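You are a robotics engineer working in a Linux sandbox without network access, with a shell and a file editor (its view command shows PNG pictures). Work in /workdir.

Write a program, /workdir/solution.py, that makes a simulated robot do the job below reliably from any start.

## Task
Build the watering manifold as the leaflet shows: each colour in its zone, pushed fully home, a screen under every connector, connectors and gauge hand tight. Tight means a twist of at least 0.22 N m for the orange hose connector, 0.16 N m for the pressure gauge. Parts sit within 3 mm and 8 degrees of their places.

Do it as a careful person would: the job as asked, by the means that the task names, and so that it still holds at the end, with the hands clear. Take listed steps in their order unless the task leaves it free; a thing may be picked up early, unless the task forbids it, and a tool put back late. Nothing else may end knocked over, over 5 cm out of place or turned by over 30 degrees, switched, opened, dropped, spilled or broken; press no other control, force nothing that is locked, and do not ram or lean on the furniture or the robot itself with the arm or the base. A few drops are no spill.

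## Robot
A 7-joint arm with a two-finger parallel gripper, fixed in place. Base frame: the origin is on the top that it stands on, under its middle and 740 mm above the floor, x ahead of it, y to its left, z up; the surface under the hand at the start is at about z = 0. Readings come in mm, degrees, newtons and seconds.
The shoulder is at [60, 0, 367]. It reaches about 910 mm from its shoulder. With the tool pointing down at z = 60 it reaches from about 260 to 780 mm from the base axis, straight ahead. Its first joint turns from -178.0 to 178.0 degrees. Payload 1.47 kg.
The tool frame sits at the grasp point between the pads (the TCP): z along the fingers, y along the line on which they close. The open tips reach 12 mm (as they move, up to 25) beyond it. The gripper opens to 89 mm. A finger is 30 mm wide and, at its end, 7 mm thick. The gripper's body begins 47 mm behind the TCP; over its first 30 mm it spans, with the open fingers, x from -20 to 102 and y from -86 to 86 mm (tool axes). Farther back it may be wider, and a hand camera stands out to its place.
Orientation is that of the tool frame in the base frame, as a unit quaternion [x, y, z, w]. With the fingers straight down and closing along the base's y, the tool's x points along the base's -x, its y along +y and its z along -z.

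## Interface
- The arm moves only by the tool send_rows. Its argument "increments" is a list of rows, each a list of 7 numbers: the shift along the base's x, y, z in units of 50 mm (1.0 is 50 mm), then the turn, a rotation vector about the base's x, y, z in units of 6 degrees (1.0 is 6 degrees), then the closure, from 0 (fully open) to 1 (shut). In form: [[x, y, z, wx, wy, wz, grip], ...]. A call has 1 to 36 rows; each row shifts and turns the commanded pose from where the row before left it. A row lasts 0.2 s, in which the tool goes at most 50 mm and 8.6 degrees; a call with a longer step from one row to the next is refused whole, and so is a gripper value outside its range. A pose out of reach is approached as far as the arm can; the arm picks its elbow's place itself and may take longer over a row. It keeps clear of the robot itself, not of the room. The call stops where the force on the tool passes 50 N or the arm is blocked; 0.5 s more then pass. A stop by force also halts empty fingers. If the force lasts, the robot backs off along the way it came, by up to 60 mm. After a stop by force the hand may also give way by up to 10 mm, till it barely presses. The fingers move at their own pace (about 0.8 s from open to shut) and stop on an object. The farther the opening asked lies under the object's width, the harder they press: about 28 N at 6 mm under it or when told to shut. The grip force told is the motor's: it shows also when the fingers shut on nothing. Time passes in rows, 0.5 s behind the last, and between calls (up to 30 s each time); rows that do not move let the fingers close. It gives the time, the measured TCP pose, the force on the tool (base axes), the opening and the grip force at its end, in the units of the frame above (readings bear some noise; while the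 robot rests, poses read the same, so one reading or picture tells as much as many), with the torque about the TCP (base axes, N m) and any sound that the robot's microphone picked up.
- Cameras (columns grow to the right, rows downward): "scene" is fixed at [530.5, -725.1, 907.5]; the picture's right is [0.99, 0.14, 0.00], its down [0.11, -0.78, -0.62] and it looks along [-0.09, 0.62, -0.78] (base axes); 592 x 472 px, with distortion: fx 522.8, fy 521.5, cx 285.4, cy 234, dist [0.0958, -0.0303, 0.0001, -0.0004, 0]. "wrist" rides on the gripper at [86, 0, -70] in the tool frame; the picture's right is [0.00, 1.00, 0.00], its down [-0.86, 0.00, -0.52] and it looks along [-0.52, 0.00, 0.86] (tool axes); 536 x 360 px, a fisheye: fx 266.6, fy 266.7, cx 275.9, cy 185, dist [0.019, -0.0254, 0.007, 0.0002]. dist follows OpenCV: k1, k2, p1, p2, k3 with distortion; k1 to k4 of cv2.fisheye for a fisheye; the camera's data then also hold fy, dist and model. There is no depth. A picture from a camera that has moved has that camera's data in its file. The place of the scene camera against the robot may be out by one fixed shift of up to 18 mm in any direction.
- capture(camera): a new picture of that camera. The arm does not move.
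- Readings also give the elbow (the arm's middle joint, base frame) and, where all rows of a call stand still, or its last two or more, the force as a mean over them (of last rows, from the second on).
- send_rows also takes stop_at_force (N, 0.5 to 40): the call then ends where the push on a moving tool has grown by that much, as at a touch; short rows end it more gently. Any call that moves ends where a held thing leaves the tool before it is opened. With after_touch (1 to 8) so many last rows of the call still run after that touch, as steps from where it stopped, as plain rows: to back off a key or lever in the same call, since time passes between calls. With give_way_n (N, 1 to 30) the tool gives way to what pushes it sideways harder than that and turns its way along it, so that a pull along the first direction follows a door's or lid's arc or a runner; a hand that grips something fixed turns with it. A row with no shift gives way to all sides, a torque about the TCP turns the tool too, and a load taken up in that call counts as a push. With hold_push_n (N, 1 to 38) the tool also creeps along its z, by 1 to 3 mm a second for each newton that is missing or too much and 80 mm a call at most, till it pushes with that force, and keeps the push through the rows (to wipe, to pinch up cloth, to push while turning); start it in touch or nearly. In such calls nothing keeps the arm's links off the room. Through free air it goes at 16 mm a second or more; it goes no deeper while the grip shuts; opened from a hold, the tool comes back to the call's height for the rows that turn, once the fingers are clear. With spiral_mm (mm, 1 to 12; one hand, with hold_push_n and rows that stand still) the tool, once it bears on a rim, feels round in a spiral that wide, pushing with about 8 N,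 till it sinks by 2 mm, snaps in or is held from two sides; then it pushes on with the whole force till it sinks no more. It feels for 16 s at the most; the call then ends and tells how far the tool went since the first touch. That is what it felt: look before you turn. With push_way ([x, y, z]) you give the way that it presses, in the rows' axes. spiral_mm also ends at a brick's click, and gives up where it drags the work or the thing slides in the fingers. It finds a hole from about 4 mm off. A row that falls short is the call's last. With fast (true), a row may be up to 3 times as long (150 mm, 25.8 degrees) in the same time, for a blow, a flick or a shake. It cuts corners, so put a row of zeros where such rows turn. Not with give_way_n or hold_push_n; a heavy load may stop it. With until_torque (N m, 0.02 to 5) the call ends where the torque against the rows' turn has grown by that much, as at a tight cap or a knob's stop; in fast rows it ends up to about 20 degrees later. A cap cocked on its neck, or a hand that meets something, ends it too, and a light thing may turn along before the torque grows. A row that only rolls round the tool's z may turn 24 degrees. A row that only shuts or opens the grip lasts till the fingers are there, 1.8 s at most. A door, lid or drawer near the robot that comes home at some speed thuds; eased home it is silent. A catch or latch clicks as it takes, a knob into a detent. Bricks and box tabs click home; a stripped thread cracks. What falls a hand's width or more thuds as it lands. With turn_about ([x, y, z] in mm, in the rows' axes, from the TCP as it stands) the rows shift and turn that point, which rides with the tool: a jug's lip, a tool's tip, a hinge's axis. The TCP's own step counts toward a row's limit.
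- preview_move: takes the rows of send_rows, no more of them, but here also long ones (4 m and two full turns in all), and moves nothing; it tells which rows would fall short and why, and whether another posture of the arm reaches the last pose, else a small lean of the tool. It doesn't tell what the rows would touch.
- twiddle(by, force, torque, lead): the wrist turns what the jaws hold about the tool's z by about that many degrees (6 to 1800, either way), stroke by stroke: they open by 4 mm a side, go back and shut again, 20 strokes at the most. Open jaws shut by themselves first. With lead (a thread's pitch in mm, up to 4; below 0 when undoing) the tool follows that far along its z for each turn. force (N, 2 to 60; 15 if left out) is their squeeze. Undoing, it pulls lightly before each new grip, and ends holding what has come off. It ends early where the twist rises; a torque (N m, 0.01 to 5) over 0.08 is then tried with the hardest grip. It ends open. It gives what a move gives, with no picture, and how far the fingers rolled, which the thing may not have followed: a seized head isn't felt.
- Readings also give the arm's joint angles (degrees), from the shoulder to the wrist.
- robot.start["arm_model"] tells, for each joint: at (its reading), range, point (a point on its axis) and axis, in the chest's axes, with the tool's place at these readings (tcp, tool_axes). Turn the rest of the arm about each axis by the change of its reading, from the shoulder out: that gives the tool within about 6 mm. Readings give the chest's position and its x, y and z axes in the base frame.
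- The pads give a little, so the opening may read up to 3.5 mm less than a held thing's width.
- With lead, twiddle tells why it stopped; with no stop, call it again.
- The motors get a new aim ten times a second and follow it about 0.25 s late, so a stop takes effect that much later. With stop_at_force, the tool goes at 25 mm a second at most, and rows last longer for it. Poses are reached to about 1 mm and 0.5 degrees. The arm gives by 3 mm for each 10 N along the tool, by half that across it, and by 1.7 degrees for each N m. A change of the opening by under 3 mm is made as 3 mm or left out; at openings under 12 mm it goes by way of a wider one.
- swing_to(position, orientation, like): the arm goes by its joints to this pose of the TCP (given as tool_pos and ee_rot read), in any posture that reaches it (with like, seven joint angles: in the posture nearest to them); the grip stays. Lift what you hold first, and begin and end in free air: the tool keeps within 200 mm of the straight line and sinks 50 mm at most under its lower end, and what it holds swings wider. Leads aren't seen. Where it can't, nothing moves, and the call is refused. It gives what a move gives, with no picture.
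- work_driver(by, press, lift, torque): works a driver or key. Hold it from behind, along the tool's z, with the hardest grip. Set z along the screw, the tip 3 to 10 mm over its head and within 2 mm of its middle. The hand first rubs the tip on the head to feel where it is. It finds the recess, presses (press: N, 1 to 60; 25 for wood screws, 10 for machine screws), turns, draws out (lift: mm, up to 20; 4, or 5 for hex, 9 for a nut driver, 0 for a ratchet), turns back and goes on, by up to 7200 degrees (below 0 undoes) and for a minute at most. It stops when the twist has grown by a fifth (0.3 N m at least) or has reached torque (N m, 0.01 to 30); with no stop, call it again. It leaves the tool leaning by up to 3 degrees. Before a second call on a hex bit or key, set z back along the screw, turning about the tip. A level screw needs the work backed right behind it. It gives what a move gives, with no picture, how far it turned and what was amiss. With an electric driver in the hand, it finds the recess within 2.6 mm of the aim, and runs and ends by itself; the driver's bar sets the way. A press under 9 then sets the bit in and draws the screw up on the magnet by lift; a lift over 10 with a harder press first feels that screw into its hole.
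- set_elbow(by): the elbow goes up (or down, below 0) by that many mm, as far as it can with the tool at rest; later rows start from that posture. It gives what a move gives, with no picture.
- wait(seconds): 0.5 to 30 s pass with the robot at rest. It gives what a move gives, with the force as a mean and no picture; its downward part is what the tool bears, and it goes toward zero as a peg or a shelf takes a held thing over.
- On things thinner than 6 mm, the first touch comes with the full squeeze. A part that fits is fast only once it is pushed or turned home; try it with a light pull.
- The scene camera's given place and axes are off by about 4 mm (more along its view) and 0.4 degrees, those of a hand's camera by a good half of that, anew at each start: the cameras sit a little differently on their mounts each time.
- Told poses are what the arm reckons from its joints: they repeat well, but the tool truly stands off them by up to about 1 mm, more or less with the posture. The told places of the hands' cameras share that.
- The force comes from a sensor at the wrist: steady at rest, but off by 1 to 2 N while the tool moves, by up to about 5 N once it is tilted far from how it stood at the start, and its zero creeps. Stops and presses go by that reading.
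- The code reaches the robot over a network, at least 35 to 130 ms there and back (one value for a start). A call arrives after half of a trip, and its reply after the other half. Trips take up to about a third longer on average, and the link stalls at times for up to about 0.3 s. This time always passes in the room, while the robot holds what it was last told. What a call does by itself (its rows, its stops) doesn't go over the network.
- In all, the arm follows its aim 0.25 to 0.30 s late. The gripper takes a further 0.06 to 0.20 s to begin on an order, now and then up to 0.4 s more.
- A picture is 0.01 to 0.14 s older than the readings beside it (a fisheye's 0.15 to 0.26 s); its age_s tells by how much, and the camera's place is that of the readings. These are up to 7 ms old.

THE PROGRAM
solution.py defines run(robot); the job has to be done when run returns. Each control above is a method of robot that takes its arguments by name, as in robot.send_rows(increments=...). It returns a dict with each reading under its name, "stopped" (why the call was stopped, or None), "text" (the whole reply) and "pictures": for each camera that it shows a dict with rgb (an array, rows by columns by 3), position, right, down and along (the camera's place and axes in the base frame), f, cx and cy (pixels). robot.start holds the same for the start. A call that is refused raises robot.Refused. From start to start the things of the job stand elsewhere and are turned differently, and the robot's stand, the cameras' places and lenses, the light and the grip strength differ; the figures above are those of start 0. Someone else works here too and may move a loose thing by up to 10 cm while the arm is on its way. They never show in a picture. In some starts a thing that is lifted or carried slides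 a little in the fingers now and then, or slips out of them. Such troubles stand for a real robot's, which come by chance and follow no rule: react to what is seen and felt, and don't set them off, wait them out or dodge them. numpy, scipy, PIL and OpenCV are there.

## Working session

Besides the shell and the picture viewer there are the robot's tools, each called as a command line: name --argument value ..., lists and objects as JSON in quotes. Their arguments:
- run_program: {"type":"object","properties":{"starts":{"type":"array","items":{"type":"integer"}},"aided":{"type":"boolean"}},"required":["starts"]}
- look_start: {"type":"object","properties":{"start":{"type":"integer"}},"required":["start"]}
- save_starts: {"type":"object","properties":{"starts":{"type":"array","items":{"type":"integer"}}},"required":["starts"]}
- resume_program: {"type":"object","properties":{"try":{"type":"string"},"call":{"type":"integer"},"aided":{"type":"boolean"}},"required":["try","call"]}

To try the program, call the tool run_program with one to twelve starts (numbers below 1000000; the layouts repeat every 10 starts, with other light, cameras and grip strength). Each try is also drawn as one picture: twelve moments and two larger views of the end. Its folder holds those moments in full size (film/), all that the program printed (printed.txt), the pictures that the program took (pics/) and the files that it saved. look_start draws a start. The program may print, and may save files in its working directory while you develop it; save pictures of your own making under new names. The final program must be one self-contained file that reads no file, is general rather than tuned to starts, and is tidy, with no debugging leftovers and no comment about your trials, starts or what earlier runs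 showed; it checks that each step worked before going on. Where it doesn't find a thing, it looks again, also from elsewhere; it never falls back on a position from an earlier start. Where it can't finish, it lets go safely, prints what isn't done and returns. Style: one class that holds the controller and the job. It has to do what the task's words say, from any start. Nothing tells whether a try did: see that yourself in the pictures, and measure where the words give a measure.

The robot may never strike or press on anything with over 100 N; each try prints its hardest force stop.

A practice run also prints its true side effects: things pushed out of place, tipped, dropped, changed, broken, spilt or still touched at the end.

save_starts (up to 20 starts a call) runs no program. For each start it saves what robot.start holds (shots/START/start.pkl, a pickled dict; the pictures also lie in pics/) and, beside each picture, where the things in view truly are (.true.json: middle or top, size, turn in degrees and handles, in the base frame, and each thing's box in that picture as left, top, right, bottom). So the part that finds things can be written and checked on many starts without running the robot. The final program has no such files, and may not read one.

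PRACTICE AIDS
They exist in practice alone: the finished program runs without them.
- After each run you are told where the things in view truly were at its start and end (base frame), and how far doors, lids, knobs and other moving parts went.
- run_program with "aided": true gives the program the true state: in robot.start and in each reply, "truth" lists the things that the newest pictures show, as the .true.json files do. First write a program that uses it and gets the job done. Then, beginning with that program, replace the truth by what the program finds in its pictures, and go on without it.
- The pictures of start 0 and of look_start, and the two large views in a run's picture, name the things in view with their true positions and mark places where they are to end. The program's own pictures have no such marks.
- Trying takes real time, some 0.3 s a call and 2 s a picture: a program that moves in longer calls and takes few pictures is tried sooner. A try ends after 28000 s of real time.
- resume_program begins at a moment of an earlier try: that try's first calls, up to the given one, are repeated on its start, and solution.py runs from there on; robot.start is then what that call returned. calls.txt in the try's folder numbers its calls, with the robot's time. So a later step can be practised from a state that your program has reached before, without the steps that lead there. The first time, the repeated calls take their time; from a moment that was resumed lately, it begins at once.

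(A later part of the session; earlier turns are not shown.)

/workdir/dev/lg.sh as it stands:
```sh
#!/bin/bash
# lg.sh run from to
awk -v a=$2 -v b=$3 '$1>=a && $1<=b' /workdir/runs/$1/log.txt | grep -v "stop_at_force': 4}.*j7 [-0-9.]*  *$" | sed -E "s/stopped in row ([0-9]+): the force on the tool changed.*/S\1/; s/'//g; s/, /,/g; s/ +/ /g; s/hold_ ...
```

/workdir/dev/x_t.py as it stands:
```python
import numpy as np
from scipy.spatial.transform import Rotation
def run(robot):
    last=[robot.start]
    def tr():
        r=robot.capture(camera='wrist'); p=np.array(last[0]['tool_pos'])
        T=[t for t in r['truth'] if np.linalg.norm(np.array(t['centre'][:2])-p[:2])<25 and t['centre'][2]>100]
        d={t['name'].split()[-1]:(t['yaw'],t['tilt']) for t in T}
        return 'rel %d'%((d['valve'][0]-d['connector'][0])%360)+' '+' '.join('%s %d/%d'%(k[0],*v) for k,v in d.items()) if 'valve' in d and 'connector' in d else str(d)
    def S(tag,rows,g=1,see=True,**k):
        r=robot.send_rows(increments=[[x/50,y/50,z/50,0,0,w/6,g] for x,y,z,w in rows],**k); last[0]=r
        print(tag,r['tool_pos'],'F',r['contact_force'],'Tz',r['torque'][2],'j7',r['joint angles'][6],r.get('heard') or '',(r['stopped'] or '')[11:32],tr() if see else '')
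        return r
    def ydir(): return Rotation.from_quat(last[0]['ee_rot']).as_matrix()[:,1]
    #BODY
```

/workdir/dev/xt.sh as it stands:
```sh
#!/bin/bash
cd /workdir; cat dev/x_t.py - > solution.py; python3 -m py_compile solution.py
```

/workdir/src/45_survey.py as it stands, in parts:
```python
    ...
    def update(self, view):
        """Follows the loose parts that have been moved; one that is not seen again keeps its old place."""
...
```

run_program --starts '[8,5,2]' --aided true

```text
start 8: the program ran to its end; ended at 1900 s after 1040 calls; force stops 3, the hardest at 72 N; side effects: none; picture: runs/039_start8/film.png
truly, at the start (base frame, mm): filter screen middle [347.0, -229.0, 9.0], turned -79.0 degrees; filter screen middle [119.0, -170.0, 9.0], turned 38.0 degrees; filter screen middle [431.0, 146.0, 9.0], turned 177.0 degrees; white riser middle [545.0, 34.0, 13.0], turned 171.0 degrees; red shut-off valve middle [195.0, -302.0, 16.0], turned -149.0 degrees; orange hose connector middle [361.0, 142.0, 20.0], turned 144.0 degrees; grey riser middle [437.0, -143.0, 13.0], turned 113.0 degrees; blue shut-off valve middle [214.0, 12.0, 16.0], turned -39.0 degrees; orange hose connector middle [691.0, -65.0, 20.0], turned 76.0 degrees; purple riser middle [491.0, 106.0, 13.0], turned -69.0 degrees; green shut-off valve middle [252.0, -405.0, 16.0], turned -135.0 degrees; orange hose connector middle [278.0, 60.0, 20.0], turned 160.0 degrees; pressure gauge middle [403.0, 38.0, 22.0], turned 53.0 degrees; yellow stem plug middle [495.0, 219.0, 7.0], turned 45.0 degrees; plywood screen holder middle [267.0, -40.0, 13.0], turned -135.0 degrees; yellow tube middle [571.0, 143.0, 5.0]
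truly, at the end (base frame, mm): white riser middle [436.0, -40.0, 84.0], turned 61.0 degrees; red shut-off valve middle [432.0, -36.0, 129.0], turned -133.0 degrees; orange hose connector middle [379.0, -97.0, 186.0], turned 51.0 degrees; grey riser middle [380.0, -97.0, 91.0], turned 96.0 degrees; blue shut-off valve middle [374.0, -92.0, 143.0], turned -131.0 degrees; orange hose connector middle [437.0, -40.0, 172.0], turned -54.0 degrees; purple riser middle [323.0, -154.0, 98.0], turned -75.0 degrees; green shut-off valve middle [318.0, -148.0, 157.0], turned -137.0 degrees; orange hose connector middle [323.0, -153.0, 200.0], turned -92.0 degrees; pressure gauge middle [267.0, -210.0, 83.0], turned 155.0 degrees; plywood screen holder middle [267.0, -40.0, 13.0], turned -135.0 degrees; manifold leaflet middle [513.0, -287.0, 133.0], turned -135.0 degrees
272 Setback: the purple riser has not gone home
382 Setback: the arm cannot get there
466 Setback: the green valve does not go into its place
1040 The manifold is built.
calls 1040 clock 1899.8 cpu 76

start 5: the program ran to its end; ended at 1889 s after 1115 calls; force stops 0; side effects: none; picture: runs/039_start5/film.png
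truly, at the start (base frame, mm): filter screen middle [420.0, 328.0, 7.0], turned 71.0 degrees; filter screen middle [794.0, -49.0, 7.0], turned 132.0 degrees; filter screen middle [785.0, 204.0, 7.0], turned 14.0 degrees; white riser middle [755.0, 52.0, 11.0], turned -154.0 degrees; red shut-off valve middle [506.0, -10.0, 17.0], turned 115.0 degrees; orange hose connector middle [718.0, 164.0, 18.0], turned -27.0 degrees; grey riser middle [644.0, 361.0, 11.0], turned 28.0 degrees; blue shut-off valve middle [413.0, -24.0, 14.0], turned 168.0 degrees; orange hose connector middle [687.0, 277.0, 18.0], turned 130.0 degrees; purple riser middle [523.0, 284.0, 11.0], turned -124.0 degrees; green shut-off valve middle [251.0, -21.0, 14.0], turned -60.0 degrees; orange hose connector middle [336.0, 139.0, 18.0], turned -102.0 degrees; pressure gauge middle [339.0, 332.0, 20.0], turned 106.0 degrees; plywood screen holder middle [510.0, 183.0, 11.0], turned 180.0 degrees
truly, at the end (base frame, mm): white riser middle [630.0, 63.0, 82.0], turned 105.0 degrees; red shut-off valve middle [631.0, 70.0, 127.0], turned -180.0 degrees; orange hose connector middle [551.0, 63.0, 184.0], turned -91.0 degrees; grey riser middle [550.0, 63.0, 89.0], turned 84.0 degrees; blue shut-off valve middle [550.0, 70.0, 141.0], turned -180.0 degrees; orange hose connector middle [471.0, 63.0, 198.0], turned -161.0 degrees; purple riser middle [470.0, 63.0, 96.0], turned 84.0 degrees; green shut-off valve middle [470.0, 70.0, 155.0], turned -179.0 degrees; orange hose connector middle [632.0, 64.0, 170.0], turned 171.0 degrees; pressure gauge middle [390.0, 63.0, 81.0], turned -144.0 degrees; plywood screen holder middle [510.0, 183.0, 11.0], turned 180.0 degrees; manifold leaflet middle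 [529.0, -170.0, 131.0], turned 180.0 degrees
183 Setback: the white riser has not gone home
326 Setback: the purple riser has not gone home
391 Setback: the fingers shut to 41 mm on the red valve, not to 34 mm
408 Setback: the fingers met something on their way to the red valve
1115 The manifold is built.
calls 1115 clock 1889.4 cpu 68

start 2: the program ran to its end; ended at 1992 s after 1215 calls; force stops 3, the hardest at 84 N; side effects: none; picture: runs/039_start2/film.png
truly, at the start (base frame, mm): filter screen middle [570.0, 243.0, 7.0], turned 10.0 degrees; filter screen middle [363.0, 126.0, 7.0], turned -149.0 degrees; filter screen middle [407.0, -24.0, 7.0], turned -169.0 degrees; white riser middle [711.0, 258.0, 11.0], turned -162.0 degrees; red shut-off valve middle [218.0, 172.0, 14.0], turned 81.0 degrees; orange hose connector middle [460.0, -5.0, 18.0], turned -70.0 degrees; grey riser middle [587.0, 323.0, 11.0], turned -55.0 degrees; blue shut-off valve middle [346.0, -20.0, 14.0], turned 1.0 degrees; orange hose connector middle [675.0, 72.0, 18.0], turned 149.0 degrees; purple riser middle [618.0, -6.0, 11.0], turned 94.0 degrees; green shut-off valve middle [294.0, 366.0, 14.0], turned 180.0 degrees; orange hose connector middle [459.0, 296.0, 18.0], turned 144.0 degrees; pressure gauge middle [317.0, 270.0, 20.0], turned 60.0 degrees; plywood screen holder middle [460.0, 183.0, 11.0], turned 180.0 degrees; manifold leaflet middle [460.0, -166.0, 131.0], turned -180.0 degrees
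truly, at the end (base frame, mm): filter screen middle [417.0, 64.0, 182.0], turned -133.0 degrees; white riser middle [580.0, 63.0, 82.0], turned 115.0 degrees; red shut-off valve middle [580.0, 70.0, 127.0], turned 178.0 degrees; orange hose connector middle [328.0, 319.0, 13.0], turned -34.0 degrees; grey riser middle [500.0, 63.0, 89.0], turned 97.0 degrees; blue shut-off valve middle [501.0, 70.0, 141.0], turned 178.0 degrees; orange hose connector middle [581.0, 63.0, 170.0], turned -81.0 degrees; purple riser middle [420.0, 63.0, 96.0], turned 34.0 degrees; green shut-off valve middle [423.0, 57.0, 156.0], turned 31.0 degrees; orange hose connector middle [501.0, 63.0, 184.0], turned -82.0 degrees; pressure gauge middle [340.0, 63.0, 81.0], turned 140.0 degrees; plywood screen holder middle [460.0, 183.0, 11.0], turned 180.0 degrees; manifold leaflet middle [460.0, -166.0, 131.0], turned 180.0 degrees
187 Setback: the white riser has not gone home
297 Setback: the grey riser has not gone home
405 Setback: the purple riser has not gone home
725 Setback: the connector slipped out of the fingers
1055 Setback: the fingers shut to 38 mm on the connector, not to 35 mm
1071 Setback: the fingers met something on their way to the connector
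1088 Setback: the fingers shut to 17 mm on the connector, not to 35 mm
1108 Setback: the fingers met something on their way to the connector
1122 Setback: the fingers met something on their way to the connector
1164 Setback: the thread of the connector has not caught
1192 Setback: the fingers shut to 17 mm on the connector, not to 35 mm
1211 Setback: the fingers met something on their way to the connector
1211 Giving up: it has gone wrong too often
1215 Not done: connector at port 3
calls 1215 clock 1992.1 cpu 85
```

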